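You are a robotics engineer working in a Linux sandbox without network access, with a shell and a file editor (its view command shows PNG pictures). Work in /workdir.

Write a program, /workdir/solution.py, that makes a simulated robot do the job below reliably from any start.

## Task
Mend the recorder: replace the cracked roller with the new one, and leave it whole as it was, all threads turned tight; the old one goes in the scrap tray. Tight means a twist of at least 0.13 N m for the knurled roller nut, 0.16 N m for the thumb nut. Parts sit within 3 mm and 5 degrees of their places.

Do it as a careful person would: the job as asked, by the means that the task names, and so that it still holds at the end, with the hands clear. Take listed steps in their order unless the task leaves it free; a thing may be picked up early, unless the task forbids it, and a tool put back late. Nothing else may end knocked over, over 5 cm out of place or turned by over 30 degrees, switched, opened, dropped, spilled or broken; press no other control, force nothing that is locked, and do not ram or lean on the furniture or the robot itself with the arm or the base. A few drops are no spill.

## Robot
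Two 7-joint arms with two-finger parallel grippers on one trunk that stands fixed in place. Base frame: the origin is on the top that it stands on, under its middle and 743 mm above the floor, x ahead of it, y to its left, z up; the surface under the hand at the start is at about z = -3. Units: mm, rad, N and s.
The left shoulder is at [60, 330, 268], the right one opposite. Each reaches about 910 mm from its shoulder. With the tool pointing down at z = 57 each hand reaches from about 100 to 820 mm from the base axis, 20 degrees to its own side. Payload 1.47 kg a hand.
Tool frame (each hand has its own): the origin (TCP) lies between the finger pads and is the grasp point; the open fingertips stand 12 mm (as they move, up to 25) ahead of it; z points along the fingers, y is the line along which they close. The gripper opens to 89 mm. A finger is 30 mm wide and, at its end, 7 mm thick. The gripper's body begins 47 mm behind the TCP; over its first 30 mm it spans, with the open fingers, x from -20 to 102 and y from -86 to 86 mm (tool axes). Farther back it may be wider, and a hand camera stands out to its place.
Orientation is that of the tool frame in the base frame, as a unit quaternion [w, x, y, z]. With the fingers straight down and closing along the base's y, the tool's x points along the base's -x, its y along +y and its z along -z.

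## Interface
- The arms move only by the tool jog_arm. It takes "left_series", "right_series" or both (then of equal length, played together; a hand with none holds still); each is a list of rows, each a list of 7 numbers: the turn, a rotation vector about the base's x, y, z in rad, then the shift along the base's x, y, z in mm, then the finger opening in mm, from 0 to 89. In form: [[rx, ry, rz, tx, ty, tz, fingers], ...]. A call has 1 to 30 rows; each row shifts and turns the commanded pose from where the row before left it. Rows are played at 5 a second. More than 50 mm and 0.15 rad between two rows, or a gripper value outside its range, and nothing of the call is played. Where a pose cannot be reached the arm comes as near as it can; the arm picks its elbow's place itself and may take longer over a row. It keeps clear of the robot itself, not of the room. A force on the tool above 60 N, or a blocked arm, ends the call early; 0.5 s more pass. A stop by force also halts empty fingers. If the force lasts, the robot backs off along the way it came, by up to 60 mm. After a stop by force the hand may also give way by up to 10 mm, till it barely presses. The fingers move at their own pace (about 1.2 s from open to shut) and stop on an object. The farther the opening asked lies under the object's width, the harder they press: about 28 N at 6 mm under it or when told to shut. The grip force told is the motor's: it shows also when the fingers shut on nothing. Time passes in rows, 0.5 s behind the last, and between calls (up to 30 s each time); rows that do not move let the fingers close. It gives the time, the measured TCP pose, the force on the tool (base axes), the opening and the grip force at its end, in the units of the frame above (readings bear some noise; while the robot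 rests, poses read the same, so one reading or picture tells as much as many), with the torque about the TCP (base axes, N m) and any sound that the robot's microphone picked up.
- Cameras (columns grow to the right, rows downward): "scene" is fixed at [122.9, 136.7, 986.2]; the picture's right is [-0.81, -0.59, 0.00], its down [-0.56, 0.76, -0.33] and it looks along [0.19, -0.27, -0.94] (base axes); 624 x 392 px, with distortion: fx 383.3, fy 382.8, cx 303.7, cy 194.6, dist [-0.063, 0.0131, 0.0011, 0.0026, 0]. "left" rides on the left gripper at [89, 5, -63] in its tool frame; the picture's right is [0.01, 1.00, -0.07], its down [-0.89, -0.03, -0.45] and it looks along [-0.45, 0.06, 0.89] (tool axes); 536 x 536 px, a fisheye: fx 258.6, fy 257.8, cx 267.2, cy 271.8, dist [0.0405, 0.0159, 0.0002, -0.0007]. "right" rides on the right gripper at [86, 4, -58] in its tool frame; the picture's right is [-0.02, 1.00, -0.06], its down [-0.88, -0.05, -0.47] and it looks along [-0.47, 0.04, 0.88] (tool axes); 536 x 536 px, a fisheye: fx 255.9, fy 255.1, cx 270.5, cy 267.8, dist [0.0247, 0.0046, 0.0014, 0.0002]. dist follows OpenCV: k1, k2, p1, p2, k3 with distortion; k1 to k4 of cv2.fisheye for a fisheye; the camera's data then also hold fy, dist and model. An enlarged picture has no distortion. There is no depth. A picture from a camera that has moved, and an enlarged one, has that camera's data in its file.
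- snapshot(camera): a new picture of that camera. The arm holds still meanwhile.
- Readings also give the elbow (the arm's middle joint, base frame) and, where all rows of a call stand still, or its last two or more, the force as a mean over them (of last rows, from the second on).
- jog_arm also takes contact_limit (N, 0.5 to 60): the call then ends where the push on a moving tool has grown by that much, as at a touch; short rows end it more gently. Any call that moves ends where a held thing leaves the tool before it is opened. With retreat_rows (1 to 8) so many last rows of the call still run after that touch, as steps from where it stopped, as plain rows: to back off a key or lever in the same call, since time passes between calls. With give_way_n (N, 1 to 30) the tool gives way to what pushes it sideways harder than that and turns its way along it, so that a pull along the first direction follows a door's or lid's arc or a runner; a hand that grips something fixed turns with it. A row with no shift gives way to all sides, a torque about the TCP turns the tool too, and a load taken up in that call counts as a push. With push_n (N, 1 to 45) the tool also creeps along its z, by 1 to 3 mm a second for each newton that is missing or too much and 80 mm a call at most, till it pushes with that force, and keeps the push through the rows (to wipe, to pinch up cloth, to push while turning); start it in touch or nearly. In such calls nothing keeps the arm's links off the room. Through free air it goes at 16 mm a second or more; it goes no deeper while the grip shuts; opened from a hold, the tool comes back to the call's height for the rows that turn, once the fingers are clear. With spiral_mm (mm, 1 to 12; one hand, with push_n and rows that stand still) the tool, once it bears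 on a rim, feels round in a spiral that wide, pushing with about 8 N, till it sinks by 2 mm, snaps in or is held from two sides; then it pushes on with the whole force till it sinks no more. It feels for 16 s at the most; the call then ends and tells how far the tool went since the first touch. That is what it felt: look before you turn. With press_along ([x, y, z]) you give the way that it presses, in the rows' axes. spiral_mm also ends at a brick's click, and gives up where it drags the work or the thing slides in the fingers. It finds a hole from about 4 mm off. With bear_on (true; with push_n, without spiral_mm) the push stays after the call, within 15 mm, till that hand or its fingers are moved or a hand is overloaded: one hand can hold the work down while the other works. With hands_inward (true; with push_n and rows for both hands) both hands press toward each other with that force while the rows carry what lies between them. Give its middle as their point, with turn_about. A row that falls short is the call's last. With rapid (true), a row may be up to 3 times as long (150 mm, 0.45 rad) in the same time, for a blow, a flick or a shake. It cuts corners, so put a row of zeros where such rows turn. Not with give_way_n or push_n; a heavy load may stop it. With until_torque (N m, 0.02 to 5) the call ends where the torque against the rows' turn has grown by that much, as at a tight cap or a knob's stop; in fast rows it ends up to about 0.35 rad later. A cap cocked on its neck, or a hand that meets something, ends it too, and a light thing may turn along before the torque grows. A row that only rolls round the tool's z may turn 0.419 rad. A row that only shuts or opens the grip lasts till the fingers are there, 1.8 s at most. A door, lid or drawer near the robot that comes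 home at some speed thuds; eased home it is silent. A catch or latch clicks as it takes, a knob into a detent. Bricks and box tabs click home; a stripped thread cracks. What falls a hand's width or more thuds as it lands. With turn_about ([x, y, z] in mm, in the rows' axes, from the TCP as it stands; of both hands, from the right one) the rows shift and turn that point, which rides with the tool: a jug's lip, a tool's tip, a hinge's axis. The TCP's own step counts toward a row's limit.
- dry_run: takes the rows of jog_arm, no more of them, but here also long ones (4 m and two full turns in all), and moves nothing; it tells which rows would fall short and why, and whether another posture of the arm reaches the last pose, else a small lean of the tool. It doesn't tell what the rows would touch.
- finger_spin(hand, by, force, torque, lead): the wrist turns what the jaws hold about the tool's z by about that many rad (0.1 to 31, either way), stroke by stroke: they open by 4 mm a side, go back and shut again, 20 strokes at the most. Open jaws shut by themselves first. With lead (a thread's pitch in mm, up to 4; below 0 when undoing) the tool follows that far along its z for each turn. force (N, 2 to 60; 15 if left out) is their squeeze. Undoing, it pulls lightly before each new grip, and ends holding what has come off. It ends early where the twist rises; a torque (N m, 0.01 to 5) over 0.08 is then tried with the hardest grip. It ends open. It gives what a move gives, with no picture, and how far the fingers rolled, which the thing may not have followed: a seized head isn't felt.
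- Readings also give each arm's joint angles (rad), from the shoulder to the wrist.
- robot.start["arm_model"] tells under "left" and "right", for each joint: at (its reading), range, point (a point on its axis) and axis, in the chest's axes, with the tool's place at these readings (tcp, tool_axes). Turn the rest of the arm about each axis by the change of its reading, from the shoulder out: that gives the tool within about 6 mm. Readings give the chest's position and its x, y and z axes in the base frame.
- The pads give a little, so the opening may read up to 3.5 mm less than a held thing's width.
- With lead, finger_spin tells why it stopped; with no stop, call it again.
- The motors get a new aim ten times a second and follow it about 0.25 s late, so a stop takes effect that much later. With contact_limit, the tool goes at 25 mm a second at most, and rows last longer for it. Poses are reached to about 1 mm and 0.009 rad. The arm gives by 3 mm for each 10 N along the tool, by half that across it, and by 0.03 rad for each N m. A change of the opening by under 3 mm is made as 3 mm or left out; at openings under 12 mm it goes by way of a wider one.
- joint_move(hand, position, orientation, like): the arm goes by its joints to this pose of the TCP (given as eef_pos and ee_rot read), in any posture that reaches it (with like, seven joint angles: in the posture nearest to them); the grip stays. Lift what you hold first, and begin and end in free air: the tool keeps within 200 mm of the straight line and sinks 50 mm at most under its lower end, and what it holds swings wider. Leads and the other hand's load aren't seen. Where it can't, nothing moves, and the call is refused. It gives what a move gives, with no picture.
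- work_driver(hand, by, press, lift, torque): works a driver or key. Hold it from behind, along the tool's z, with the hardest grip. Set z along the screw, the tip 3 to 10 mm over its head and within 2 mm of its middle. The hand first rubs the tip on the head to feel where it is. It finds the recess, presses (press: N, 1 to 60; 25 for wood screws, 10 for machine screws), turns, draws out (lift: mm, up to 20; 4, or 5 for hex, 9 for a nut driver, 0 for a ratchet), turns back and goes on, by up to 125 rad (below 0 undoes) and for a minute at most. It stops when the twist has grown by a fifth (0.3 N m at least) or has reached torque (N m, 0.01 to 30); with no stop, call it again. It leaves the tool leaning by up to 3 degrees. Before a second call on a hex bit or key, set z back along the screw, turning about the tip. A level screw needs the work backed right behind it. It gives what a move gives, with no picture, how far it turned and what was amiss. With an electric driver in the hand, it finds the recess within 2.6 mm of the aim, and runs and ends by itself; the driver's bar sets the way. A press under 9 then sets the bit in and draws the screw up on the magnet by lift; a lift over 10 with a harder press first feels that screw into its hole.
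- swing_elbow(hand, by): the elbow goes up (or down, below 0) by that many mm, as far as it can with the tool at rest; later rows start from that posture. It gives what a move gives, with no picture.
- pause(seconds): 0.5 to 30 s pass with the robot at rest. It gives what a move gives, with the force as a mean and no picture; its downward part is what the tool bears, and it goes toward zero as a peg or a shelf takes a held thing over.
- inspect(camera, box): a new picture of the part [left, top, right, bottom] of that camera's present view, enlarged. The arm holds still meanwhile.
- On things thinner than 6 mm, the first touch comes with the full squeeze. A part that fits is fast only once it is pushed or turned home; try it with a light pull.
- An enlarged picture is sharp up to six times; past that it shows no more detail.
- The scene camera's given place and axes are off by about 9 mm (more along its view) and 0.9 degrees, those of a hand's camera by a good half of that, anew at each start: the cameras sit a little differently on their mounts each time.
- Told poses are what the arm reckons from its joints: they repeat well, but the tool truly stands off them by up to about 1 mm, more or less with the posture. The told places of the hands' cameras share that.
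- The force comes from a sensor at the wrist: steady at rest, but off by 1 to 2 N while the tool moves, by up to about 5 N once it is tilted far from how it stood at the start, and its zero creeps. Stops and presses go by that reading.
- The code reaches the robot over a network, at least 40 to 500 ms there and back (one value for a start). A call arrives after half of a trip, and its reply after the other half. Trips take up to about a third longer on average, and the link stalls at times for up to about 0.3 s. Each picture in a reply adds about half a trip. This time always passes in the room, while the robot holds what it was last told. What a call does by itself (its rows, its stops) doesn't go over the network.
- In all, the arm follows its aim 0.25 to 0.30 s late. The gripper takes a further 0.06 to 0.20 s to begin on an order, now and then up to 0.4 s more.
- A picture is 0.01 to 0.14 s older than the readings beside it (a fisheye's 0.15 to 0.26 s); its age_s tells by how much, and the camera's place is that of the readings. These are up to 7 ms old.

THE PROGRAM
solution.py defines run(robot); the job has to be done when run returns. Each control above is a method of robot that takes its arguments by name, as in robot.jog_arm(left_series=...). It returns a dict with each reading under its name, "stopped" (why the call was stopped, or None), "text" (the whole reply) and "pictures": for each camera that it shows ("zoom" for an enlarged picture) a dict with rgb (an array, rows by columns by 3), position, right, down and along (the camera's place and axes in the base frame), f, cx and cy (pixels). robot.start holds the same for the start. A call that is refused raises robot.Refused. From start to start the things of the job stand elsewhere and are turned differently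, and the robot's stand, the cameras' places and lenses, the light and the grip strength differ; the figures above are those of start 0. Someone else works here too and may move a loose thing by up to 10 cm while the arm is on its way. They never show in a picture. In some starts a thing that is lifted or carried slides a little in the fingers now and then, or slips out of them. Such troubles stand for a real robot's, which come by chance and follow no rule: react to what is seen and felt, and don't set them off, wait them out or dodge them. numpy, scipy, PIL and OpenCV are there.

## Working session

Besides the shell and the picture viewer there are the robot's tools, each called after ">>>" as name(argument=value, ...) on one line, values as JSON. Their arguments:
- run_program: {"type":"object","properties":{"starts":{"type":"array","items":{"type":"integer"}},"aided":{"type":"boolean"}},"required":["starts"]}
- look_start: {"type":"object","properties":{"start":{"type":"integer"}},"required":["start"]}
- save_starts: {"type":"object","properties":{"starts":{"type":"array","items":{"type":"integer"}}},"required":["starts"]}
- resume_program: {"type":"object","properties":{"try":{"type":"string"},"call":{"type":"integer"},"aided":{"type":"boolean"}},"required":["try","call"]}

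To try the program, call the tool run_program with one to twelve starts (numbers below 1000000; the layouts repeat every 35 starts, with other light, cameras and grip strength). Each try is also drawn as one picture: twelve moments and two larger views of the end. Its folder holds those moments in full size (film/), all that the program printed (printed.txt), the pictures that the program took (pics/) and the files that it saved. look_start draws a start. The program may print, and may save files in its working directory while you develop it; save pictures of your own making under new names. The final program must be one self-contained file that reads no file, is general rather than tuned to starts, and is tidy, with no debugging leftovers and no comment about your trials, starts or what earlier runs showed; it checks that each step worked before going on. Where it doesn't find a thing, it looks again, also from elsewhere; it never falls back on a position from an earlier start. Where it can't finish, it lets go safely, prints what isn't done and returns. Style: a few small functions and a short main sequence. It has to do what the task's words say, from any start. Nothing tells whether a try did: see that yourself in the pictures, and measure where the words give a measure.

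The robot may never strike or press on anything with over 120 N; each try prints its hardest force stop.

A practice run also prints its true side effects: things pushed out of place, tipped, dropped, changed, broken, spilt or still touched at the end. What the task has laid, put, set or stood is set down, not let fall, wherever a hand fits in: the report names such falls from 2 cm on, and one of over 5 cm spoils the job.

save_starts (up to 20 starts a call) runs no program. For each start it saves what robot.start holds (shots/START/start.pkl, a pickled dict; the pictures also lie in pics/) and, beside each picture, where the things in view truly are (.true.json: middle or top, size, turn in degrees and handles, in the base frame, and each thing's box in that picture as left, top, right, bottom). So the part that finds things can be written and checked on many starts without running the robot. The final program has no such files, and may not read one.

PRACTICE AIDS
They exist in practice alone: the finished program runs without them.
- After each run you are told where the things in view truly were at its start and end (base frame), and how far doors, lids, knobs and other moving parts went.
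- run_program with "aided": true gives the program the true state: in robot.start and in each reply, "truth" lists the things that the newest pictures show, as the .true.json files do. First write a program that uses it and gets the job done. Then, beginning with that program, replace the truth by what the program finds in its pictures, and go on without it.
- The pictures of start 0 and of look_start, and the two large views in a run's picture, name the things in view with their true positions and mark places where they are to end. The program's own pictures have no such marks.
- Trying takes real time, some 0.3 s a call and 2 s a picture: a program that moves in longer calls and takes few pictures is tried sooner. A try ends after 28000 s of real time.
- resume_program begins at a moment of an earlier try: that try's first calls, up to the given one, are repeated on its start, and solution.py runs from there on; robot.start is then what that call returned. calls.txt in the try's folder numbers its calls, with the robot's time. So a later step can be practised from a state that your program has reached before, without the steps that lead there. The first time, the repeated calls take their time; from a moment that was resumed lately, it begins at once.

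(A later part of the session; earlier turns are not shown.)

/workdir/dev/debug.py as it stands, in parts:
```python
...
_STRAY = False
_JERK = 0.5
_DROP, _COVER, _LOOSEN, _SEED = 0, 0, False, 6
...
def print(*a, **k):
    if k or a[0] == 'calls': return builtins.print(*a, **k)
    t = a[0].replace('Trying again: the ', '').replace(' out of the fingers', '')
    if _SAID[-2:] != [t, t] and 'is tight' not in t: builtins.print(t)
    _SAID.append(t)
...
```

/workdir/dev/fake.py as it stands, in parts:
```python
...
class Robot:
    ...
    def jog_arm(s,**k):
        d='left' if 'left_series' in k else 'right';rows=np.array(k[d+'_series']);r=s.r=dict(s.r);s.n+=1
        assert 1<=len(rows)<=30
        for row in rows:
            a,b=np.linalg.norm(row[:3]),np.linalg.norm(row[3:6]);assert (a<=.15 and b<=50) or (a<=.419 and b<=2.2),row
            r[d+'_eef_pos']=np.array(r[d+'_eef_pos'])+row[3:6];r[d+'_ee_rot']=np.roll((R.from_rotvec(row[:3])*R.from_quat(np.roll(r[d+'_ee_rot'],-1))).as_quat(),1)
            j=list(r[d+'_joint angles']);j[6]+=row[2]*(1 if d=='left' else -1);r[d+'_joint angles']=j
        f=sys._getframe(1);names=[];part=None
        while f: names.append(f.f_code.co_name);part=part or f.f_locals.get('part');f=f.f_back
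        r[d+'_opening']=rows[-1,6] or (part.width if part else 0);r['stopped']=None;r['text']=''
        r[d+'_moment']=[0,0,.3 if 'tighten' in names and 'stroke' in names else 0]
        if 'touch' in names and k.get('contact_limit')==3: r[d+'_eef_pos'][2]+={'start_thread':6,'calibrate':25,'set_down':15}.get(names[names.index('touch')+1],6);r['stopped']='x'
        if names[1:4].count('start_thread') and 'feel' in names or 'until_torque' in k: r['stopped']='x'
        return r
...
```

```bash
cd /workdir && sed -i "s/or 'until_torque' in k: r\['stopped'\]='x'/or 'until_torque' in k and 'loosen' not in names: r['stopped']='x'/" dev/fake.py && python3 dev/fake.py | tail -5 && sed -i 's/^_JERK = 0.5/_JERK = 0/' dev/debug.py && cat dev/main.py dev/debug.py > solution.py && grep -n "^_JERK\|^_STRAY\|^_DROP" solution.py
```

```text
The roller nut is tight at 0.30 N m.
The left thumb nut is tight at 0.30 N m.
The right thumb nut is tight at 0.30 N m.
The recorder is mended.
368
954:_STRAY = False
955:_JERK = 0
956:_DROP, _COVER, _LOOSEN, _SEED = 0, 0, False, 6
```

>>> run_program(starts=[247,157], aided=true)

```text
start 247: the program ran to its end; ended at 1144 s after 682 calls; force stops 0; side effects: none; picture: runs/054_start247/film.png
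truly, at the start (base frame, mm): new roller middle [374.0, -147.0, 18.0], turned -171.0 degrees; head cover middle [306.0, 98.0, 107.0], turned -97.0 degrees; thumb nut middle [314.0, 167.0, 127.0], turned -97.0 degrees; thumb nut middle [298.0, 29.0, 127.0], turned -97.0 degrees; scrap tray top [426.0, -200.0, 13.0], turned -113.0 degrees; scrap tray middle [426.0, -200.0, 20.0], turned -113.0 degrees; leaflet middle [595.0, -187.0, 131.0], turned -97.0 degrees; recorder middle [356.0, 92.0, 69.0], turned -97.0 degrees; recorder work board middle [361.0, 91.0, 4.0], turned -97.0 degrees
truly, at the end (base frame, mm): new roller middle [303.0, 70.0, 86.0], turned -81.0 degrees; head cover middle [307.0, 98.0, 107.0], turned -97.0 degrees; thumb nut middle [315.0, 168.0, 127.0], turned 162.0 degrees; thumb nut middle [299.0, 30.0, 127.0], turned 154.0 degrees; cracked roller middle [428.0, -201.0, 22.0], turned -16.0 degrees; scrap tray top [426.0, -200.0, 13.0], turned -113.0 degrees; scrap tray middle [426.0, -200.0, 20.0], turned -113.0 degrees; leaflet middle [595.0, -187.0, 131.0], turned -97.0 degrees; music stand desk middle [729.0, -585.0, 260.0], turned to 0.0 degrees (shut 0.0, open 55.0); recorder middle [357.0, 93.0, 69.0], turned -97.0 degrees
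truly, parts that move: music stand desk turns from 0 (shut) to 55 (open) degrees: 0 at the start, 0 to 0 on the way, 0 at the end; snare drum second tension screw turns from 0 (shut) to 360 (open) degrees: -0 at the start, -0 to -0 on the way, -0 at the end; snare drum third tension screw turns from 0 (shut) to 360 (open) degrees: -0 at the start, -0 to -0 on the way, -0 at the end
The recorder is mended.
calls 682 t 1143.9 real 2270

start 157: the program ran to its end; ended at 1112 s after 640 calls; force stops 0; side effects: none; picture: runs/054_start157/film.png
truly, at the start (base frame, mm): new roller middle [422.0, -102.0, 10.0], turned -74.0 degrees; head cover middle [317.0, 123.0, 97.0], turned -84.0 degrees; thumb nut middle [310.0, 189.0, 115.0], turned -84.0 degrees; thumb nut middle [324.0, 56.0, 115.0], turned -84.0 degrees; scrap tray top [500.0, -157.0, 6.0], turned 97.0 degrees; recorder middle [365.0, 128.0, 59.0], turned -84.0 degrees; recorder work board middle [370.0, 128.0, -4.0], turned -84.0 degrees; scrap tray middle [500.0, -157.0, 12.0], turned 97.0 degrees; leaflet middle [659.0, -93.0, 123.0], turned -84.0 degrees
truly, at the end (base frame, mm): new roller middle [320.0, 93.0, 76.0], turned -114.0 degrees; head cover middle [318.0, 120.0, 97.0], turned -84.0 degrees; thumb nut middle [310.0, 188.0, 115.0], turned -38.0 degrees; thumb nut middle [325.0, 54.0, 115.0], turned 3.0 degrees; cracked roller middle [501.0, -158.0, 14.0], turned 6.0 degrees; scrap tray top [500.0, -157.0, 6.0], turned 97.0 degrees; recorder middle [366.0, 126.0, 59.0], turned -84.0 degrees; scrap tray middle [500.0, -157.0, 12.0], turned 97.0 degrees; recorder work board middle [370.0, 128.0, -4.0], turned -84.0 degrees
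truly, parts that move: snare drum third tension screw turns from 0 (shut) to 360 (open) degrees: -0 at the start, -0 to -0 on the way, -0 at the end; snare drum second tension screw turns from 0 (shut) to 360 (open) degrees: -0 at the start, -0 to -0 on the way, -0 at the end; music stand desk turns from 0 (shut) to 55 (open) degrees: 0 at the start, 0 to 0 on the way, 0 at the end
The recorder is mended.
calls 640 t 1112.0 real 2161
```

```bash
cd /workdir && for r in runs/054_start*; do echo "$r: "; grep -h "unscrew>.*stroke\|===== take_off" $r/log.txt | awk '/=====/{printf "\n%s %s %s: ", $3,$4,$5; next} {for(i=1;i<=NF;i++) if($i=="Mz") printf "%s%s%s ", ($4 ~ /loosen/ ? "L" : ""), $(i+1), (NF>i+1 ? "!" : "")} END{print ""}' | sed 's/0\././g'; done; cat dev/tight.py | head -30
```

```text
runs/054_start157: 

right thumb nut: L.02 L.01 .01 .01 .02 -.01 .0 
left thumb nut: L.02 L-.01 .02 -.01 -.01 .0 .01 
head cover call: 
roller nut call: L-.12 L.0 L.0 .02 -.01 .0 .03 .0 .01 
washer call 209: 
runs/054_start247: 

right thumb nut: L.02 L.01 .02 -.02 .02 .0 .0 .01 
left thumb nut: L-.02 L.01 -.01 -.01 -.01 .01 -.02 .0 
head cover call: 
roller nut call: L-.17 L-.02 L.05! L-.03 L.1! L-.06 L.1! L.06 L.13! L.01 L.14! L.0 L.15! L.0 L.2! L-.01 L-.01 .02 .02 .03 .0 .01 .0 
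washer call 256: 
import glob, re, sys
for f in sorted(sum((glob.glob(f'runs/{p}*/log.txt') for p in sys.argv[1:]), [])):
    part = None; seq = []; stop = None
    for l in open(f):
        if l.startswith('====='):
            if seq: print(f[5:-8], part, 'stop', stop, 'n', len(seq), ' '.join(seq))
            part = ' '.join(l.split()[2:4]); seq = []
        m = re.search(r'Mz (\S+)', l)
        if m and 'screw_down>stroke' in l: stop = m.group(1)
        if m and 'tighten>stroke' in l: seq.append(m.group(1).replace('0.', '.'))
    if seq: print(f[5:-8], part, 'stop', stop, 'n', len(seq), ' '.join(seq))
```

```bash
cd /workdir && awk '/===== take_off roller nut/{f=1} /===== take_off washer/{f=0} f' runs/054_start247/log.txt | grep -v TRUE | grep "stroke\|feel\|touch" | sed 's/take_off>pick_up>seize>//' | cut -c1-200
```

```text
179 310.0 l unscrew>loosen>stroke>steer [302.8, 69.9, 126.9] tl [-1  4] j7 1.403 op 18.0 F [1.5, -0.8, -1.9] Mz -0.17
183 318.7 l unscrew>loosen>stroke>steer [302.8, 69.6, 126.7] tl [4 5] j7 1.403 op 18.0 F [0.6, -0.4, -1.5] Mz -0.02
184 319.6 l unscrew>loosen>stroke>steer [302.8, 69.4, 127.2] tl [4 5] j7 1.44 op 18.0 F [-0.9, -1.1, -0.5] Mz 0.05 stopped in row 2 (left hand): the torque grew by the amount asked; the commanded pose
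188 329.4 l unscrew>loosen>stroke>steer [302.6, 69.7, 125.3] tl [ 1 -2] j7 1.41 op 18.0 F [0.5, -0.1, -1.7] Mz -0.03
189 330.3 l unscrew>loosen>stroke>steer [302.7, 69.4, 125.7] tl [3 0] j7 1.447 op 18.0 F [-1.5, -0.9, -0.6] Mz 0.1 stopped in row 2 (left hand): the torque grew by the amount asked; the commanded pose
193 339.2 l unscrew>loosen>stroke>steer [302.8, 69.6, 126.6] tl [2 1] j7 1.403 op 18.0 F [-1.3, 1.0, -0.4] Mz -0.06
194 340.1 l unscrew>loosen>stroke>steer [302.7, 69.5, 126.6] tl [ 1 -2] j7 1.456 op 18.0 F [-0.9, -0.7, -0.8] Mz 0.1 stopped in row 2 (left hand): the torque grew by the amount asked; the commanded po
198 349.2 l unscrew>loosen>stroke>steer [302.8, 69.9, 127.1] tl [3 2] j7 1.403 op 18.0 F [0.8, 1.9, -1.3] Mz 0.06
199 350.2 l unscrew>loosen>stroke>steer [302.5, 69.0, 127.5] tl [2 4] j7 1.452 op 18.0 F [-0.6, -1.4, -0.2] Mz 0.13 stopped in row 2 (left hand): the torque grew by the amount asked; the commanded pos
203 359.7 l unscrew>loosen>stroke>steer [303.0, 70.4, 125.8] tl [0 0] j7 1.426 op 18.0 F [1.0, 0.6, -0.9] Mz 0.01
204 360.6 l unscrew>loosen>stroke>steer [302.8, 69.7, 125.9] tl [-4  2] j7 1.457 op 18.0 F [-1.6, -1.1, -0.4] Mz 0.14 stopped in row 2 (left hand): the torque grew by the amount asked; the commanded p
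208 370.2 l unscrew>loosen>stroke>steer [302.9, 70.2, 126.1] tl [ 6 -1] j7 1.417 op 18.0 F [1.2, -1.2, -3.7] Mz 0.0
209 371.2 l unscrew>loosen>stroke>steer [302.8, 70.1, 126.4] tl [ 2 -3] j7 1.457 op 18.0 F [-0.8, -0.3, -0.5] Mz 0.15 stopped in row 2 (left hand): the torque grew by the amount asked; the commanded p
213 380.8 l unscrew>loosen>stroke>steer [303.0, 70.3, 125.8] tl [3 2] j7 1.417 op 18.0 F [0.1, 0.4, -0.4] Mz 0.0
214 381.8 l unscrew>loosen>stroke>steer [303.0, 70.4, 126.0] tl [5 4] j7 1.478 op 18.0 F [-0.7, 0.1, -0.4] Mz 0.2 stopped in row 2 (left hand): the torque grew by the amount asked; the commanded pose 
218 390.9 l unscrew>loosen>stroke>steer [302.8, 69.6, 125.3] tl [ 1 -2] j7 1.422 op 18.0 F [1.5, -0.9, 0.1] Mz -0.01
219 393.9 l unscrew>loosen>stroke>steer [302.9, 69.8, 125.5] tl [4 1] j7 2.742 op 18.0 F [1.3, -0.7, -2.2] Mz -0.01
223 405.0 l unscrew>stroke>steer [302.8, 69.6, 126.3] tl [ 3 -4] j7 2.32 op 18.0 F [1.7, -0.4, -3.6] Mz 0.02
227 416.4 l unscrew>stroke>steer [302.9, 69.9, 127.9] tl [ 3 -4] j7 2.318 op 18.5 F [1.8, -0.8, -3.9] Mz 0.02
231 427.4 l unscrew>stroke>steer [302.6, 69.8, 129.1] tl [ 3 -4] j7 2.321 op 18.5 F [1.8, -0.7, -3.8] Mz 0.03
235 437.8 l unscrew>stroke>steer [302.7, 70.3, 130.6] tl [ 3 -4] j7 2.314 op 18.5 F [0.8, -0.1, 0.0] Mz 0.0
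236 439.0 l unscrew>feel [302.7, 70.3, 130.6] tl [ 1 -3] j7 2.314 op 18.5 F [0.3, -0.2, -0.6] Mz 0.01 stopped in row 3 (left hand): the force on the tool changed by as much as was asked; the commanded
240 448.3 l unscrew>stroke>steer [303.2, 69.7, 131.2] tl [ 0 -4] j7 2.307 op 18.5 F [1.4, -0.5, -2.7] Mz 0.01
241 449.5 l unscrew>feel [303.2, 69.7, 131.2] tl [ 0 -4] j7 2.306 op 18.5 F [0.4, 0.2, -0.7] Mz 0.03 stopped in row 3 (left hand): the force on the tool changed by as much as was asked; the commanded 
245 458.6 l unscrew>stroke>steer [302.6, 70.0, 132.6] tl [ 2 -1] j7 2.316 op 18.5 F [0.5, -0.1, -0.4] Mz 0.0
246 460.5 l unscrew>feel [302.2, 69.8, 138.5] tl [ 2 -1] j7 2.318 op 18.5 F [0.3, 0.3, -0.6] Mz 0.0
247 461.5 l take_off>pick_up>feel [302.5, 69.6, 144.1] tl [ 4 -2] j7 2.321 op 18.5 F [0.5, 0.1, -0.6] Mz 0.0
251 473.0 l take_off>set_down>touch>feel [496.2, 358.9, 41.0] tl [ 1 -4] j7 1.784 op 18.5 F [0.5, 0.0, -0.7] Mz 0.01
252 474.6 l take_off>set_down>touch>feel [496.2, 358.2, 37.3] tl [ 1 -4] j7 1.794 op 18.5 F [0.2, -0.2, -0.2] Mz 0.01 stopped in row 5 (left hand): the force on the tool changed by as much as was aske
```

```bash
cd /workdir && cp dev/main.py dev/main_v10.py && cp dev/main.py solution.py && python3 -m py_compile solution.py && wc -l solution.py
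```

```text
947 solution.py
```

>>> run_program(starts=[254,255,256,257,258,259,260,261,262,263,264,265])

```text
start 254: the program ran to its end; ended at 1183 s after 756 calls; force stops 0; side effects: none; picture: runs/055_start254/film.png
truly, at the start (base frame, mm): new roller middle [425.0, -128.0, 17.0], turned -170.0 degrees; head cover middle [297.0, 105.0, 110.0], turned -82.0 degrees; thumb nut middle [287.0, 176.0, 129.0], turned -82.0 degrees; thumb nut middle [307.0, 35.0, 129.0], turned -82.0 degrees; scrap tray top [413.0, -211.0, 13.0], turned -171.0 degrees; scrap tray middle [413.0, -211.0, 21.0], turned -171.0 degrees; recorder middle [348.0, 113.0, 70.0], turned -82.0 degrees; leaflet middle [649.0, -98.0, 130.0], turned -82.0 degrees; recorder work board middle [353.0, 113.0, 3.0], turned -82.0 degrees
truly, at the end (base frame, mm): new roller middle [301.0, 71.0, 88.0], turned 106.0 degrees; head cover middle [297.0, 100.0, 110.0], turned -82.0 degrees; thumb nut middle [287.0, 171.0, 129.0], turned 153.0 degrees; thumb nut middle [307.0, 30.0, 129.0], turned -107.0 degrees; cracked roller middle [414.0, -214.0, 21.0], turned -82.0 degrees; scrap tray top [413.0, -211.0, 13.0], turned -171.0 degrees; scrap tray middle [413.0, -211.0, 21.0], turned -171.0 degrees; recorder middle [348.0, 108.0, 70.0], turned -82.0 degrees; recorder work board middle [353.0, 112.0, 3.0], turned -82.0 degrees
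truly, parts that move: snare drum third tension screw turns from 0 (shut) to 360 (open) degrees: -0 at the start, -0 to -0 on the way, -0 at the end; snare drum second tension screw turns from 0 (shut) to 360 (open) degrees: -0 at the start, -0 to -0 on the way, -0 at the end; snare drum fourth tension screw turns from 0 (shut) to 360 (open) degrees: -0 at the start, -0 to -0 on the way, -0 at the end
The roller nut is tight at 0.21 N m.
The left thumb nut is tight at 0.29 N m.
The right thumb nut is tight at 0.24 N m.
The recorder is mended.

start 255: the program ran to its end; ended at 1361 s after 705 calls; force stops 0; side effects: none; picture: runs/055_start255/film.png
truly, at the start (base frame, mm): new roller middle [397.0, -115.0, 11.0], turned -164.0 degrees; head cover middle [267.0, 120.0, 108.0], turned -80.0 degrees; thumb nut middle [254.0, 194.0, 129.0], turned -80.0 degrees; thumb nut middle [280.0, 47.0, 129.0], turned -80.0 degrees; scrap tray top [476.0, -142.0, 7.0], turned 93.0 degrees; recorder middle [320.0, 130.0, 66.0], turned -80.0 degrees; recorder work board middle [325.0, 130.0, -3.0], turned -80.0 degrees; leaflet middle [628.0, -71.0, 123.0], turned -80.0 degrees; scrap tray middle [476.0, -142.0, 14.0], turned 93.0 degrees
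truly, at the end (base frame, mm): new roller middle [273.0, 87.0, 85.0], turned 126.0 degrees; head cover middle [267.0, 118.0, 108.0], turned -80.0 degrees; thumb nut middle [255.0, 192.0, 129.0], turned -166.0 degrees; thumb nut middle [280.0, 45.0, 129.0], turned -15.0 degrees; cracked roller middle [477.0, -144.0, 15.0], turned 0.0 degrees; scrap tray top [476.0, -142.0, 7.0], turned 93.0 degrees; recorder middle [321.0, 128.0, 66.0], turned -80.0 degrees; scrap tray middle [476.0, -142.0, 14.0], turned 93.0 degrees; recorder work board middle [325.0, 130.0, -3.0], turned -80.0 degrees
truly, parts that move: snare drum third tension screw turns from 0 (shut) to 360 (open) degrees: -0 at the start, -0 to -0 on the way, -0 at the end; snare drum second tension screw turns from 0 (shut) to 360 (open) degrees: -0 at the start, -0 to -0 on the way, -0 at the end; snare drum fourth tension screw turns from 0 (shut) to 360 (open) degrees: -0 at the start, -0 to -0 on the way, -0 at the end; music stand desk turns from 0 (shut) to 55 (open) degrees: 0 at the start, 0 to 0 on the way, 0 at the end
The roller nut is tight at 0.21 N m.
Trying again: the head cover does not go home.
The left thumb nut is tight at 0.26 N m.
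The right thumb nut is tight at 0.25 N m.
The recorder is mended.

start 256: the program ran to its end; ended at 1297 s after 814 calls; force stops 0; side effects: none; picture: runs/055_start256/film.png
truly, at the start (base frame, mm): new roller middle [324.0, -165.0, 18.0], turned 77.0 degrees; head cover middle [226.0, 75.0, 114.0], turned -90.0 degrees; thumb nut middle [226.0, 149.0, 135.0], turned -90.0 degrees; thumb nut middle [226.0, 0.0, 135.0], turned -90.0 degrees; scrap tray top [290.0, -259.0, 13.0], turned 121.0 degrees; recorder middle [280.0, 74.0, 73.0], turned -90.0 degrees; leaflet middle [549.0, -176.0, 130.0], turned -90.0 degrees; scrap tray middle [290.0, -259.0, 19.0], turned 121.0 degrees; recorder work board middle [285.0, 74.0, 3.0], turned -90.0 degrees
truly, at the end (base frame, mm): new roller middle [226.0, 43.0, 91.0], turned -75.0 degrees; head cover middle [226.0, 74.0, 114.0], turned -90.0 degrees; thumb nut middle [226.0, 149.0, 135.0], turned 86.0 degrees; thumb nut middle [226.0, 0.0, 135.0], turned 129.0 degrees; cracked roller middle [290.0, -261.0, 22.0], turned -140.0 degrees; scrap tray top [290.0, -259.0, 13.0], turned 121.0 degrees; scrap tray middle [290.0, -259.0, 19.0], turned 121.0 degrees; leaflet middle [549.0, -176.0, 130.0], turned -90.0 degrees; music stand desk middle [728.0, -556.0, 259.0], turned to 0.0 degrees (shut 0.0, open 55.0); recorder middle [280.0, 74.0, 73.0], turned -90.0 degrees
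truly, parts that move: music stand desk turns from 0 (shut) to 55 (open) degrees: 0 at the start, 0 to 0 on the way, 0 at the end; snare drum third tension screw turns from 0 (shut) to 360 (open) degrees: -0 at the start, -0 to -0 on the way, -0 at the end; snare drum second tension screw turns from 0 (shut) to 360 (open) degrees: -0 at the start, -0 to -0 on the way, -0 at the end; snare drum fourth tension screw turns from 0 (shut) to 360 (open) degrees: -0 at the start, -0 to -0 on the way, -0 at the end
The roller nut is tight at 0.21 N m.
Trying again: the head cover slipped out of the fingers.
The left thumb nut is tight at 0.27 N m.
The right thumb nut is tight at 0.26 N m.
The recorder is mended.

start 257: the program ran to its end; ended at 1541 s after 858 calls; force stops 0; side effects: none; picture: runs/055_start257/film.png
truly, at the start (base frame, mm): new roller middle [428.0, -115.0, 18.0], turned 15.0 degrees; head cover middle [285.0, 102.0, 104.0], turned -77.0 degrees; thumb nut middle [270.0, 167.0, 123.0], turned -77.0 degrees; thumb nut middle [301.0, 37.0, 123.0], turned -77.0 degrees; scrap tray top [505.0, -137.0, 14.0], turned 103.0 degrees; scrap tray middle [505.0, -137.0, 21.0], turned 103.0 degrees; recorder middle [332.0, 113.0, 67.0], turned -77.0 degrees; leaflet middle [652.0, -67.0, 132.0], turned -77.0 degrees; recorder work board middle [337.0, 114.0, 5.0], turned -77.0 degrees
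truly, at the end (base frame, mm): new roller middle [290.0, 74.0, 84.0], turned -65.0 degrees; head cover middle [285.0, 101.0, 104.0], turned -77.0 degrees; thumb nut middle [269.0, 166.0, 123.0], turned 15.0 degrees; thumb nut middle [300.0, 36.0, 123.0], turned 116.0 degrees; cracked roller middle [506.0, -139.0, 22.0], turned 14.0 degrees; scrap tray top [505.0, -137.0, 14.0], turned 103.0 degrees; recorder middle [331.0, 112.0, 67.0], turned -77.0 degrees; scrap tray middle [505.0, -137.0, 21.0], turned 103.0 degrees; recorder work board middle [336.0, 114.0, 5.0], turned -77.0 degrees
truly, parts that move: snare drum third tension screw turns from 0 (shut) to 360 (open) degrees: -0 at the start, -0 to -0 on the way, -0 at the end; snare drum second tension screw turns from 0 (shut) to 360 (open) degrees: -0 at the start, -0 to -0 on the way, -0 at the end
Trying again: the right thumb nut slipped out of the fingers.
Trying again: the fingers cannot get down beside the right thumb nut.
Trying again: the right thumb nut had to be turned over.
Trying again: the right thumb nut had to be turned over.
The roller nut is tight at 0.21 N m.
Trying again: the head cover sits askew in the fingers.
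The left thumb nut is tight at 0.27 N m.
The right thumb nut is tight at 0.24 N m.
The recorder is mended.

start 258: the program ran to its end; ended at 1190 s after 665 calls; force stops 0; side effects: none; picture: runs/055_start258/film.png
truly, at the start (base frame, mm): new roller middle [398.0, -175.0, 14.0], turned -68.0 degrees; head cover middle [285.0, 64.0, 105.0], turned -84.0 degrees; thumb nut middle [278.0, 135.0, 125.0], turned -84.0 degrees; thumb nut middle [292.0, -6.0, 125.0], turned -84.0 degrees; scrap tray top [471.0, -223.0, 9.0], turned 80.0 degrees; recorder middle [336.0, 69.0, 66.0], turned -84.0 degrees; scrap tray middle [471.0, -223.0, 16.0], turned 80.0 degrees; recorder work board middle [341.0, 70.0, 0.0], turned -84.0 degrees; leaflet middle [628.0, -154.0, 127.0], turned -84.0 degrees
truly, at the end (base frame, mm): new roller middle [288.0, 35.0, 83.0], turned -132.0 degrees; head cover middle [286.0, 64.0, 105.0], turned -85.0 degrees; thumb nut middle [278.0, 135.0, 125.0], turned -62.0 degrees; thumb nut middle [292.0, -6.0, 125.0], turned -33.0 degrees; cracked roller middle [472.0, -222.0, 18.0], turned -4.0 degrees; scrap tray top [471.0, -223.0, 9.0], turned 80.0 degrees; scrap tray middle [471.0, -223.0, 16.0], turned 80.0 degrees; leaflet middle [628.0, -154.0, 127.0], turned -84.0 degrees; recorder middle [336.0, 69.0, 66.0], turned -84.0 degrees
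truly, parts that move: snare drum second tension screw turns from 0 (shut) to 360 (open) degrees: -0 at the start, -0 to -0 on the way, -0 at the end; snare drum third tension screw turns from 0 (shut) to 360 (open) degrees: -0 at the start, -0 to -0 on the way, -0 at the end; snare drum fourth tension screw turns from 0 (shut) to 360 (open) degrees: -0 at the start, -0 to -0 on the way, -0 at the end; music stand desk turns from 0 (shut) to 55 (open) degrees: 0 at the start, 0 to 0 on the way, 0 at the end
The roller nut is tight at 0.19 N m.
Trying again: the left thumb nut slipped out of the fingers.
The left thumb nut is tight at 0.31 N m.
The right thumb nut is tight at 0.31 N m.
The recorder is mended.

start 259: the program ran to its end; ended at 1135 s after 644 calls; force stops 0; side effects: none; picture: runs/055_start259/film.png
truly, at the start (base frame, mm): new roller middle [340.0, -198.0, 16.0], turned -8.0 degrees; head cover middle [277.0, 58.0, 108.0], turned -94.0 degrees; thumb nut middle [282.0, 130.0, 128.0], turned -94.0 degrees; thumb nut middle [272.0, -13.0, 128.0], turned -94.0 degrees; scrap tray top [407.0, -254.0, 11.0], turned 87.0 degrees; recorder middle [329.0, 55.0, 69.0], turned -94.0 degrees; recorder work board middle [333.0, 54.0, 2.0], turned -94.0 degrees; leaflet middle [579.0, -214.0, 128.0], turned -94.0 degrees; scrap tray middle [407.0, -254.0, 18.0], turned 87.0 degrees
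truly, at the end (base frame, mm): new roller middle [275.0, 27.0, 86.0], turned -78.0 degrees; head cover middle [277.0, 57.0, 108.0], turned -95.0 degrees; thumb nut middle [282.0, 129.0, 128.0], turned 27.0 degrees; thumb nut middle [272.0, -14.0, 128.0], turned 63.0 degrees; cracked roller middle [409.0, -254.0, 20.0], turned -15.0 degrees; scrap tray top [407.0, -254.0, 11.0], turned 87.0 degrees; scrap tray middle [407.0, -254.0, 18.0], turned 87.0 degrees; leaflet middle [579.0, -214.0, 128.0], turned -94.0 degrees; music stand desk middle [731.0, -606.0, 258.0], turned to 0.0 degrees (shut 0.0, open 55.0); snare drum second tension screw middle [345.0, 618.0, -41.0], turned to -0.0 degrees (shut 0.0, open 360.0)
truly, parts that move: music stand desk turns from 0 (shut) to 55 (open) degrees: 0 at the start, 0 to 0 on the way, 0 at the end; snare drum second tension screw turns from 0 (shut) to 360 (open) degrees: -0 at the start, -0 to -0 on the way, -0 at the end; snare drum third tension screw turns from 0 (shut) to 360 (open) degrees: -0 at the start, -0 to -0 on the way, -0 at the end; snare drum fourth tension screw turns from 0 (shut) to 360 (open) degrees: -0 at the start, -0 to -0 on the way, -0 at the end
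The roller nut is tight at 0.20 N m.
The left thumb nut is tight at 0.25 N m.
The right thumb nut is tight at 0.29 N m.
The recorder is mended.

start 260: the program ran to its end; ended at 1233 s after 677 calls; force stops 0; side effects: none; picture: runs/055_start260/film.png
truly, at the start (base frame, mm): new roller middle [375.0, -236.0, 17.0], turned -81.0 degrees; head cover middle [321.0, 42.0, 108.0], turned -98.0 degrees; thumb nut middle [331.0, 112.0, 128.0], turned -98.0 degrees; thumb nut middle [312.0, -27.0, 128.0], turned -98.0 degrees; scrap tray top [438.0, -256.0, 13.0], turned 80.0 degrees; recorder middle [372.0, 35.0, 69.0], turned -98.0 degrees; recorder work board middle [376.0, 35.0, 3.0], turned -98.0 degrees; scrap tray middle [438.0, -256.0, 19.0], turned 80.0 degrees; leaflet middle [606.0, -248.0, 130.0], turned -98.0 degrees
truly, at the end (base frame, mm): new roller middle [317.0, 12.0, 87.0], turned -80.0 degrees; head cover middle [321.0, 40.0, 108.0], turned -97.0 degrees; thumb nut middle [330.0, 111.0, 128.0], turned -55.0 degrees; thumb nut middle [311.0, -29.0, 128.0], turned -64.0 degrees; cracked roller middle [440.0, -256.0, 21.0], turned -7.0 degrees; scrap tray top [438.0, -256.0, 13.0], turned 80.0 degrees; scrap tray middle [438.0, -256.0, 19.0], turned 80.0 degrees; leaflet middle [606.0, -248.0, 130.0], turned -98.0 degrees; snare drum second tension screw middle [422.0, 597.0, -39.0], turned to -0.0 degrees (shut 0.0, open 360.0)
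truly, parts that move: snare drum second tension screw turns from 0 (shut) to 360 (open) degrees: -0 at the start, -0 to -0 on the way, -0 at the end; snare drum third tension screw turns from 0 (shut) to 360 (open) degrees: -0 at the start, -0 to -0 on the way, -0 at the end; snare drum fourth tension screw turns from 0 (shut) to 360 (open) degrees: -0 at the start, -0 to -0 on the way, -0 at the end; music stand desk turns from 0 (shut) to 55 (open) degrees: 0 at the start, 0 to 0 on the way, 0 at the end; microphone stand boom turns from 0 (shut) to 50 (open) degrees: -0 at the start, -0 to -0 on the way, -0 at the end; microphone stand boom clamp turns from 0 (shut) to 180 (open) degrees: 37.8 at the start, 37.8 to 37.8 on the way, 37.8 at the end
The roller nut is tight at 0.28 N m.
The left thumb nut is tight at 0.26 N m.
The right thumb nut is tight at 0.33 N m.
The recorder is mended.

start 261: the program ran to its end; ended at 1065 s after 619 calls; force stops 0; side effects: none; picture: runs/055_start261/film.png
truly, at the start (base frame, mm): new roller middle [351.0, -250.0, 11.0], turned 50.0 degrees; head cover middle [301.0, 28.0, 110.0], turned -95.0 degrees; thumb nut middle [307.0, 104.0, 131.0], turned -95.0 degrees; thumb nut middle [294.0, -48.0, 131.0], turned -95.0 degrees; scrap tray top [439.0, -308.0, 6.0], turned 99.0 degrees; recorder middle [356.0, 23.0, 67.0], turned -95.0 degrees; recorder work board middle [361.0, 23.0, -4.0], turned -95.0 degrees; scrap tray middle [439.0, -308.0, 13.0], turned 99.0 degrees; leaflet middle [603.0, -249.0, 123.0], turned -95.0 degrees
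truly, at the end (base frame, mm): new roller middle [297.0, -5.0, 86.0], turned 121.0 degrees; head cover middle [300.0, 26.0, 110.0], turned -95.0 degrees; thumb nut middle [306.0, 103.0, 131.0], turned -48.0 degrees; thumb nut middle [293.0, -50.0, 131.0], turned -72.0 degrees; cracked roller middle [441.0, -310.0, 15.0], turned -15.0 degrees; scrap tray top [439.0, -308.0, 6.0], turned 99.0 degrees; scrap tray middle [439.0, -308.0, 13.0], turned 99.0 degrees; leaflet middle [603.0, -249.0, 123.0], turned -95.0 degrees; snare drum second tension screw middle [380.0, 586.0, -46.0], turned to -0.0 degrees (shut 0.0, open 360.0)
truly, parts that move: snare drum second tension screw turns from 0 (shut) to 360 (open) degrees: -0 at the start, -0 to -0 on the way, -0 at the end; snare drum third tension screw turns from 0 (shut) to 360 (open) degrees: -0 at the start, -0 to -0 on the way, -0 at the end; snare drum fourth tension screw turns from 0 (shut) to 360 (open) degrees: -0 at the start, -0 to -0 on the way, -0 at the end; music stand desk turns from 0 (shut) to 55 (open) degrees: 0 at the start, 0 to 0 on the way, 0 at the end
The roller nut is tight at 0.19 N m.
The left thumb nut is tight at 0.34 N m.
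The right thumb nut is tight at 0.32 N m.
The recorder is mended.

start 262: the program ran to its end; ended at 1067 s after 588 calls; force stops 0; side effects: none; picture: runs/055_start262/film.png
truly, at the start (base frame, mm): new roller middle [422.0, -102.0, 10.0], turned -74.0 degrees; head cover middle [317.0, 123.0, 97.0], turned -84.0 degrees; thumb nut middle [310.0, 189.0, 115.0], turned -84.0 degrees; thumb nut middle [324.0, 56.0, 115.0], turned -84.0 degrees; scrap tray top [500.0, -157.0, 6.0], turned 97.0 degrees; recorder middle [365.0, 128.0, 59.0], turned -84.0 degrees; scrap tray middle [500.0, -157.0, 12.0], turned 97.0 degrees; recorder work board middle [370.0, 128.0, -4.0], turned -84.0 degrees; leaflet middle [659.0, -93.0, 123.0], turned -84.0 degrees
truly, at the end (base frame, mm): new roller middle [320.0, 95.0, 76.0], turned -115.0 degrees; head cover middle [318.0, 123.0, 97.0], turned -84.0 degrees; thumb nut middle [310.0, 190.0, 115.0], turned -34.0 degrees; thumb nut middle [324.0, 56.0, 115.0], turned 19.0 degrees; cracked roller middle [501.0, -158.0, 14.0], turned 6.0 degrees; scrap tray top [500.0, -157.0, 6.0], turned 97.0 degrees; recorder middle [365.0, 128.0, 59.0], turned -84.0 degrees; scrap tray middle [500.0, -157.0, 12.0], turned 97.0 degrees; recorder work board middle [370.0, 128.0, -4.0], turned -84.0 degrees
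truly, parts that move: snare drum third tension screw turns from 0 (shut) to 360 (open) degrees: -0 at the start, -0 to -0 on the way, -0 at the end; snare drum second tension screw turns from 0 (shut) to 360 (open) degrees: -0 at the start, -0 to -0 on the way, -0 at the end; music stand desk turns from 0 (shut) to 55 (open) degrees: 0 at the start, 0 to 0 on the way, 0 at the end
The roller nut is tight at 0.25 N m.
The left thumb nut is tight at 0.25 N m.
The right thumb nut is tight at 0.24 N m.
The recorder is mended.

start 263: the program ran to its end; ended at 1160 s after 619 calls; force stops 0; side effects: none; picture: runs/055_start263/film.png
truly, at the start (base frame, mm): new roller middle [365.0, -148.0, 20.0], turned 5.0 degrees; head cover middle [297.0, 80.0, 121.0], turned -99.0 degrees; thumb nut middle [310.0, 156.0, 143.0], turned -99.0 degrees; thumb nut middle [285.0, 3.0, 143.0], turned -99.0 degrees; scrap tray top [410.0, -237.0, 15.0], turned 63.0 degrees; recorder middle [353.0, 70.0, 78.0], turned -99.0 degrees; recorder work board middle [358.0, 70.0, 5.0], turned -99.0 degrees; leaflet middle [579.0, -220.0, 132.0], turned -99.0 degrees; scrap tray middle [410.0, -237.0, 22.0], turned 63.0 degrees
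truly, at the end (base frame, mm): new roller middle [292.0, 48.0, 97.0], turned -175.0 degrees; head cover middle [297.0, 79.0, 121.0], turned -99.0 degrees; thumb nut middle [310.0, 157.0, 143.0], turned 106.0 degrees; thumb nut middle [284.0, 3.0, 143.0], turned 125.0 degrees; cracked roller middle [412.0, -239.0, 24.0], turned -29.0 degrees; scrap tray top [410.0, -237.0, 15.0], turned 63.0 degrees; scrap tray middle [410.0, -237.0, 22.0], turned 63.0 degrees; leaflet middle [579.0, -220.0, 132.0], turned -99.0 degrees; music stand desk middle [695.0, -623.0, 261.0], turned to 0.0 degrees (shut 0.0, open 55.0); recorder middle [352.0, 71.0, 78.0], turned -99.0 degrees; snare drum second tension screw middle [419.0, 630.0, -37.0], turned to -0.0 degrees (shut 0.0, open 360.0)
truly, parts that move: music stand desk turns from 0 (shut) to 55 (open) degrees: 0 at the start, 0 to 0 on the way, 0 at the end; snare drum second tension screw turns from 0 (shut) to 360 (open) degrees: -0 at the start, -0 to -0 on the way, -0 at the end; snare drum third tension screw turns from 0 (shut) to 360 (open) degrees: -0 at the start, -0 to -0 on the way, -0 at the end; snare drum fourth tension screw turns from 0 (shut) to 360 (open) degrees: -0 at the start, -0 to -0 on the way, -0 at the end
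The roller nut is tight at 0.19 N m.
The left thumb nut is tight at 0.32 N m.
The right thumb nut is tight at 0.28 N m.
The recorder is mended.

start 264: the program ran to its end; ended at 1095 s after 636 calls; force stops 0; side effects: none; picture: runs/055_start264/film.png
truly, at the start (base frame, mm): new roller middle [351.0, -228.0, 17.0], turned -135.0 degrees; head cover middle [310.0, 18.0, 115.0], turned -101.0 degrees; thumb nut middle [324.0, 93.0, 137.0], turned -101.0 degrees; thumb nut middle [295.0, -57.0, 137.0], turned -101.0 degrees; scrap tray top [406.0, -296.0, 12.0], turned 77.0 degrees; recorder middle [364.0, 7.0, 73.0], turned -101.0 degrees; recorder work board middle [368.0, 7.0, 2.0], turned -101.0 degrees; scrap tray middle [406.0, -296.0, 18.0], turned 77.0 degrees; leaflet middle [580.0, -289.0, 129.0], turned -101.0 degrees
truly, at the end (base frame, mm): new roller middle [303.0, -14.0, 92.0], turned 10.0 degrees; head cover middle [309.0, 17.0, 115.0], turned -101.0 degrees; thumb nut middle [323.0, 92.0, 137.0], turned 133.0 degrees; thumb nut middle [294.0, -58.0, 137.0], turned 111.0 degrees; cracked roller middle [407.0, -299.0, 21.0], turned -31.0 degrees; scrap tray top [406.0, -296.0, 12.0], turned 77.0 degrees; scrap tray middle [406.0, -296.0, 18.0], turned 77.0 degrees; leaflet middle [580.0, -289.0, 129.0], turned -101.0 degrees; snare drum second tension screw middle [447.0, 565.0, -40.0], turned to -0.0 degrees (shut 0.0, open 360.0); music stand desk middle [684.0, -697.0, 258.0], turned to 0.0 degrees (shut 0.0, open 55.0)
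truly, parts that move: music stand desk turns from 0 (shut) to 55 (open) degrees: 0 at the start, 0 to 0 on the way, 0 at the end; snare drum second tension screw turns from 0 (shut) to 360 (open) degrees: -0 at the start, -0 to -0 on the way, -0 at the end; snare drum third tension screw turns from 0 (shut) to 360 (open) degrees: -0 at the start, -0 to -0 on the way, -0 at the end; snare drum fourth tension screw turns from 0 (shut) to 360 (open) degrees: -0 at the start, -0 to -0 on the way, -0 at the end
Trying again: the cracked roller slipped out of the fingers.
The roller nut is tight at 0.21 N m.
The left thumb nut is tight at 0.25 N m.
The right thumb nut is tight at 0.27 N m.
The recorder is mended.

start 265: the program ran to its end; ended at 1378 s after 779 calls; force stops 0; side effects: none; picture: runs/055_start265/film.png
truly, at the start (base frame, mm): new roller middle [436.0, -88.0, 14.0], turned 91.0 degrees; head cover middle [287.0, 135.0, 103.0], turned -77.0 degrees; thumb nut middle [272.0, 202.0, 122.0], turned -77.0 degrees; thumb nut middle [302.0, 68.0, 122.0], turned -77.0 degrees; scrap tray top [515.0, -133.0, 10.0], turned 89.0 degrees; scrap tray middle [515.0, -133.0, 18.0], turned 89.0 degrees; recorder middle [336.0, 146.0, 65.0], turned -77.0 degrees; leaflet middle [654.0, -38.0, 127.0], turned -77.0 degrees; recorder work board middle [341.0, 147.0, 0.0], turned -77.0 degrees
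truly, at the end (base frame, mm): new roller middle [293.0, 106.0, 82.0], turned 90.0 degrees; head cover middle [287.0, 133.0, 103.0], turned -78.0 degrees; thumb nut middle [272.0, 200.0, 122.0], turned -147.0 degrees; thumb nut middle [302.0, 66.0, 122.0], turned 6.0 degrees; cracked roller middle [519.0, -133.0, 19.0], turned 13.0 degrees; scrap tray top [515.0, -133.0, 10.0], turned 89.0 degrees; recorder middle [335.0, 144.0, 65.0], turned -77.0 degrees; recorder work board middle [340.0, 146.0, 0.0], turned -77.0 degrees; scrap tray middle [515.0, -133.0, 18.0], turned 89.0 degrees
truly, parts that move: snare drum third tension screw turns from 0 (shut) to 360 (open) degrees: -0 at the start, -0 to -0 on the way, -0 at the end; snare drum second tension screw turns from 0 (shut) to 360 (open) degrees: -0 at the start, -0 to -0 on the way, -0 at the end; music stand desk turns from 0 (shut) to 55 (open) degrees: 0 at the start, 0 to 0 on the way, 0 at the end
Trying again: the roller nut does not come loose.
The roller nut is tight at 0.21 N m.
The left thumb nut is tight at 0.28 N m.
The right thumb nut is tight at 0.25 N m.
The recorder is mended.
```

```bash
cd /workdir && cmp solution.py dev/main_v10.py && cmp solution.py runs/055_start265/solution.py && echo same && ls runs/055_start265/film && ls runs/055_start265/pics | wc -l && ls runs/055_start265/pics | tail -4 && cat runs/055_start265/pics/$(ls runs/055_start265/pics | grep zoom.json | tail -1) | head -c 700
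```

```text
same
00_0s.png
01_53s.png
02_94s.png
03_153s.png
04_216s.png
05_337s.png
06_467s.png
07_677s.png
08_795s.png
09_985s.png
10_1153s.png
11_1378s.png
236
793_zoom.json
793_zoom.png
836_zoom.json
836_zoom.png
{"position": [281.2, 150.8, 236.4], "right": [0.9883, 0.1526, 0.0007], "down": [0.1356, -0.8801, 0.4549], "along": [0.0701, -0.4494, -0.8906], "f": 1298.6, "cx": 178.4, "cy": 65.7, "age_s": 0.223}
```

View /workdir/runs/055_start265/film.png

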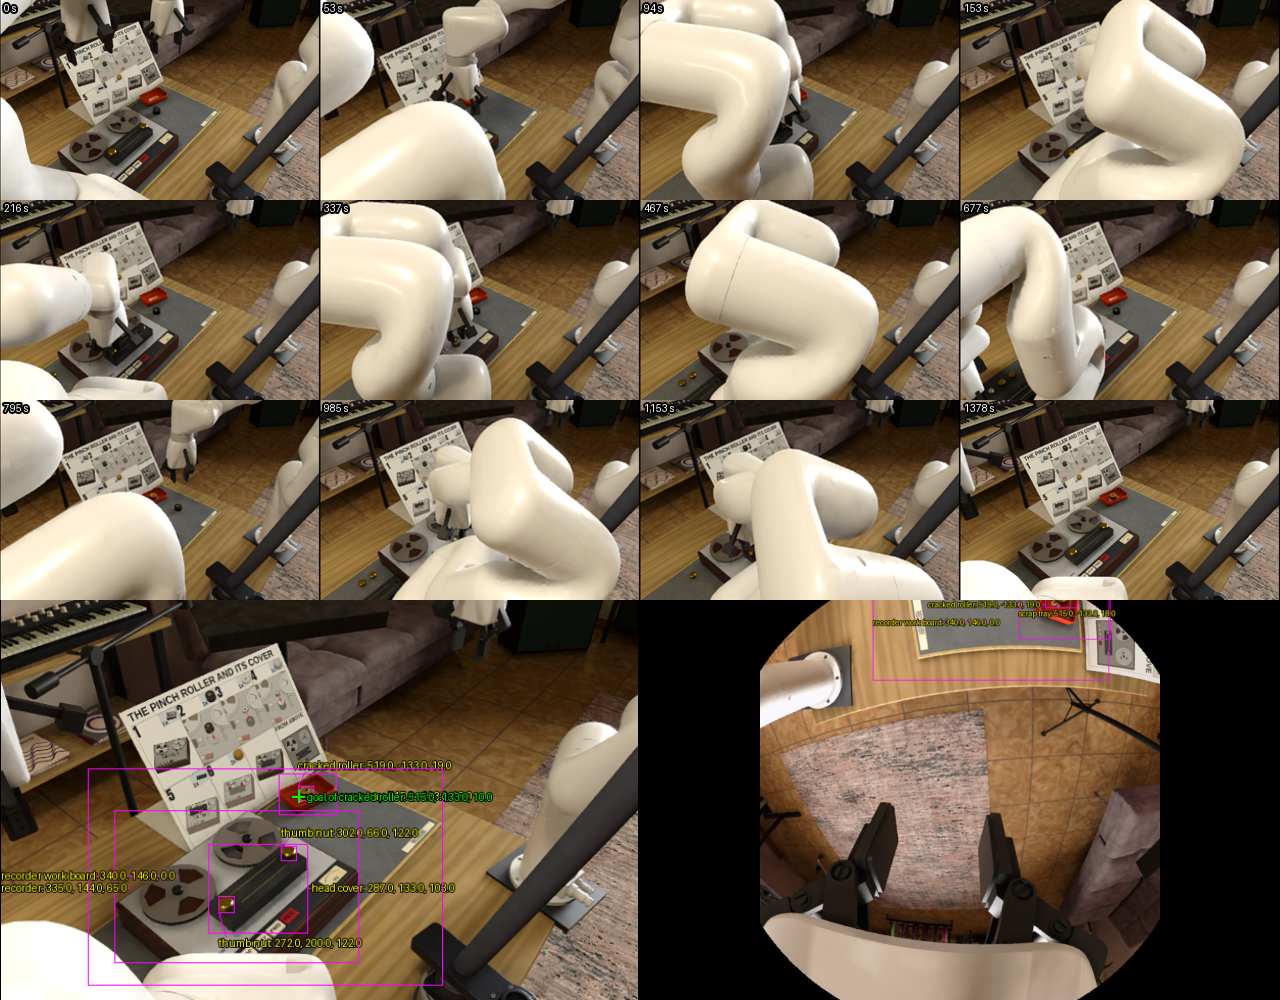

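```bash
cd /workdir && cat > dev/stack.py <<'EOF'
import glob, cv2, numpy as np
ims = []
for run in sorted(glob.glob('runs/055_start*')):
    calls = [l.split() for l in open(f'{run}/calls.txt')]
    ins = [int(c[0]) for c in calls if c[3] == 'inspect']
    pics = sorted(glob.glob(f'{run}/pics/*_zoom.png'), key=lambda p: int(p.split('/')[-1].split('_')[0]))
    long = [i for i in range(1, len(ins)) if ins[i] - ins[i - 1] > 28]
    print(run[-3:], len(ins), len(pics), [ins[i] - ins[i - 1] for i in long])
    im = cv2.resize(cv2.imread(pics[long[-3]]), (300, 300)); im = (255 * (im / 255) ** .75).astype(np.uint8)
    cv2.putText(im, run[-3:], (3, 22), 0, .7, (0, 255, 255), 2); ims.append(im)
cv2.imwrite('dev/stack055.png', np.vstack([np.hstack(ims[i:i + 4]) for i in range(0, 12, 4)]))
EOF
python3 dev/stack.py
```

```text
254 104 104 [49, 57, 47, 74, 73, 99]
255 113 113 [52, 53, 45, 47, 49, 40]
256 124 124 [43, 47, 51, 103, 39, 100]
257 143 143 [50, 56, 49, 59, 55, 44]
258 111 111 [45, 45, 48, 43, 36, 43]
259 106 106 [45, 44, 48, 48, 39, 50]
260 130 130 [40, 38, 46, 41, 38, 62]
261 101 101 [55, 53, 38, 37, 43, 40]
262 101 101 [40, 40, 38, 42, 35, 37]
263 105 105 [45, 47, 47, 43, 39, 36]
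264 107 107 [48, 53, 44, 40, 37, 39]
265 115 115 [46, 48, 105, 58, 48, 45, 41]
```

View /workdir/dev/stack055.png

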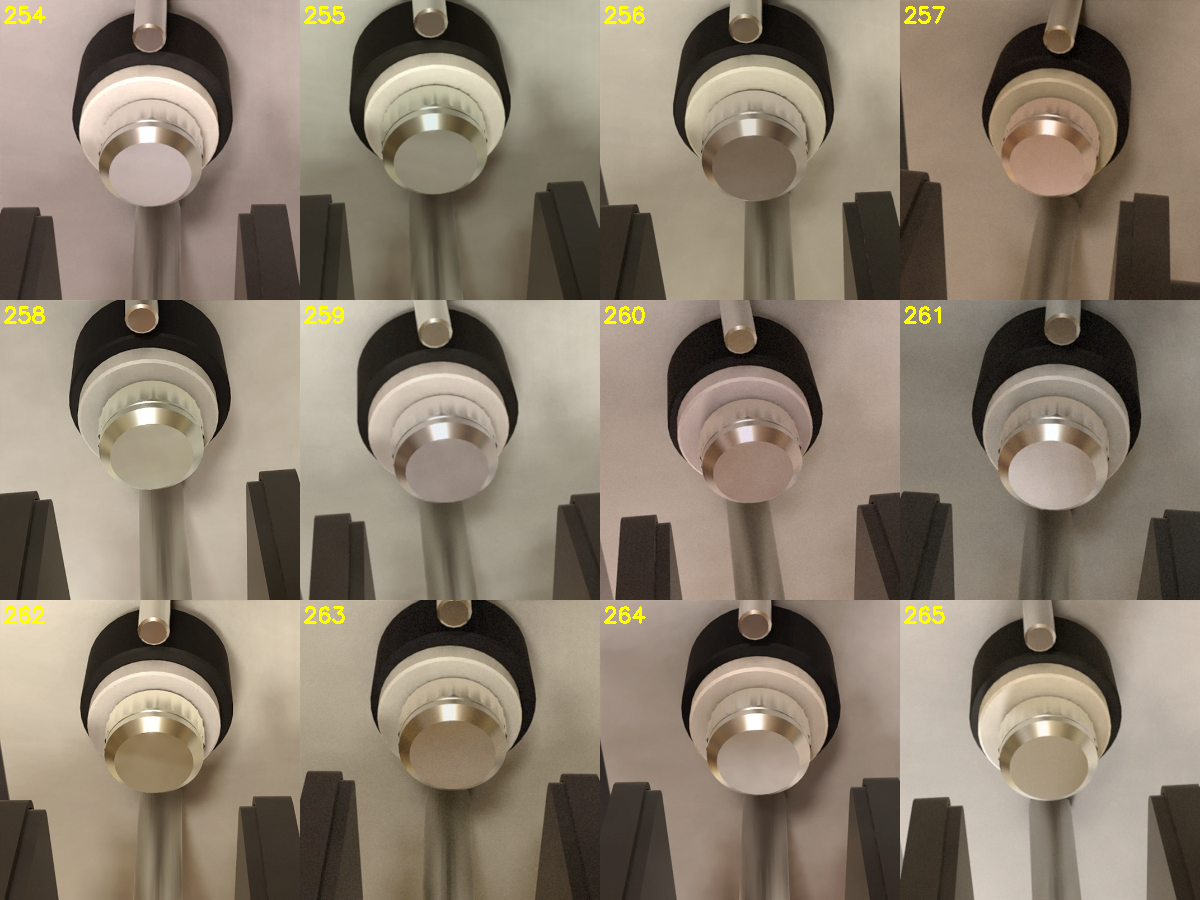

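```bash
cd /workdir && for r in runs/055_start*; do cmp solution.py $r/solution.py || echo DIFF $r; done; grep -nE "\bopen\(|pickle|truth|imwrite|experiment|harness|start [0-9]" solution.py; grep -n "^import\|^from\|^def run" solution.py; awk 'length > 120' solution.py | wc -l; python3 -m py_compile solution.py && echo ok
```

```text
8:from collections import namedtuple
9:from contextlib import suppress
10:from itertools import cycle, islice, product
11:from operator import itemgetter
13:import cv2
14:import numpy as np
15:from scipy import ndimage
16:from scipy.optimize import least_squares, minimize
17:from scipy.spatial.transform import Rotation
937:def run(robot):
0
ok
```

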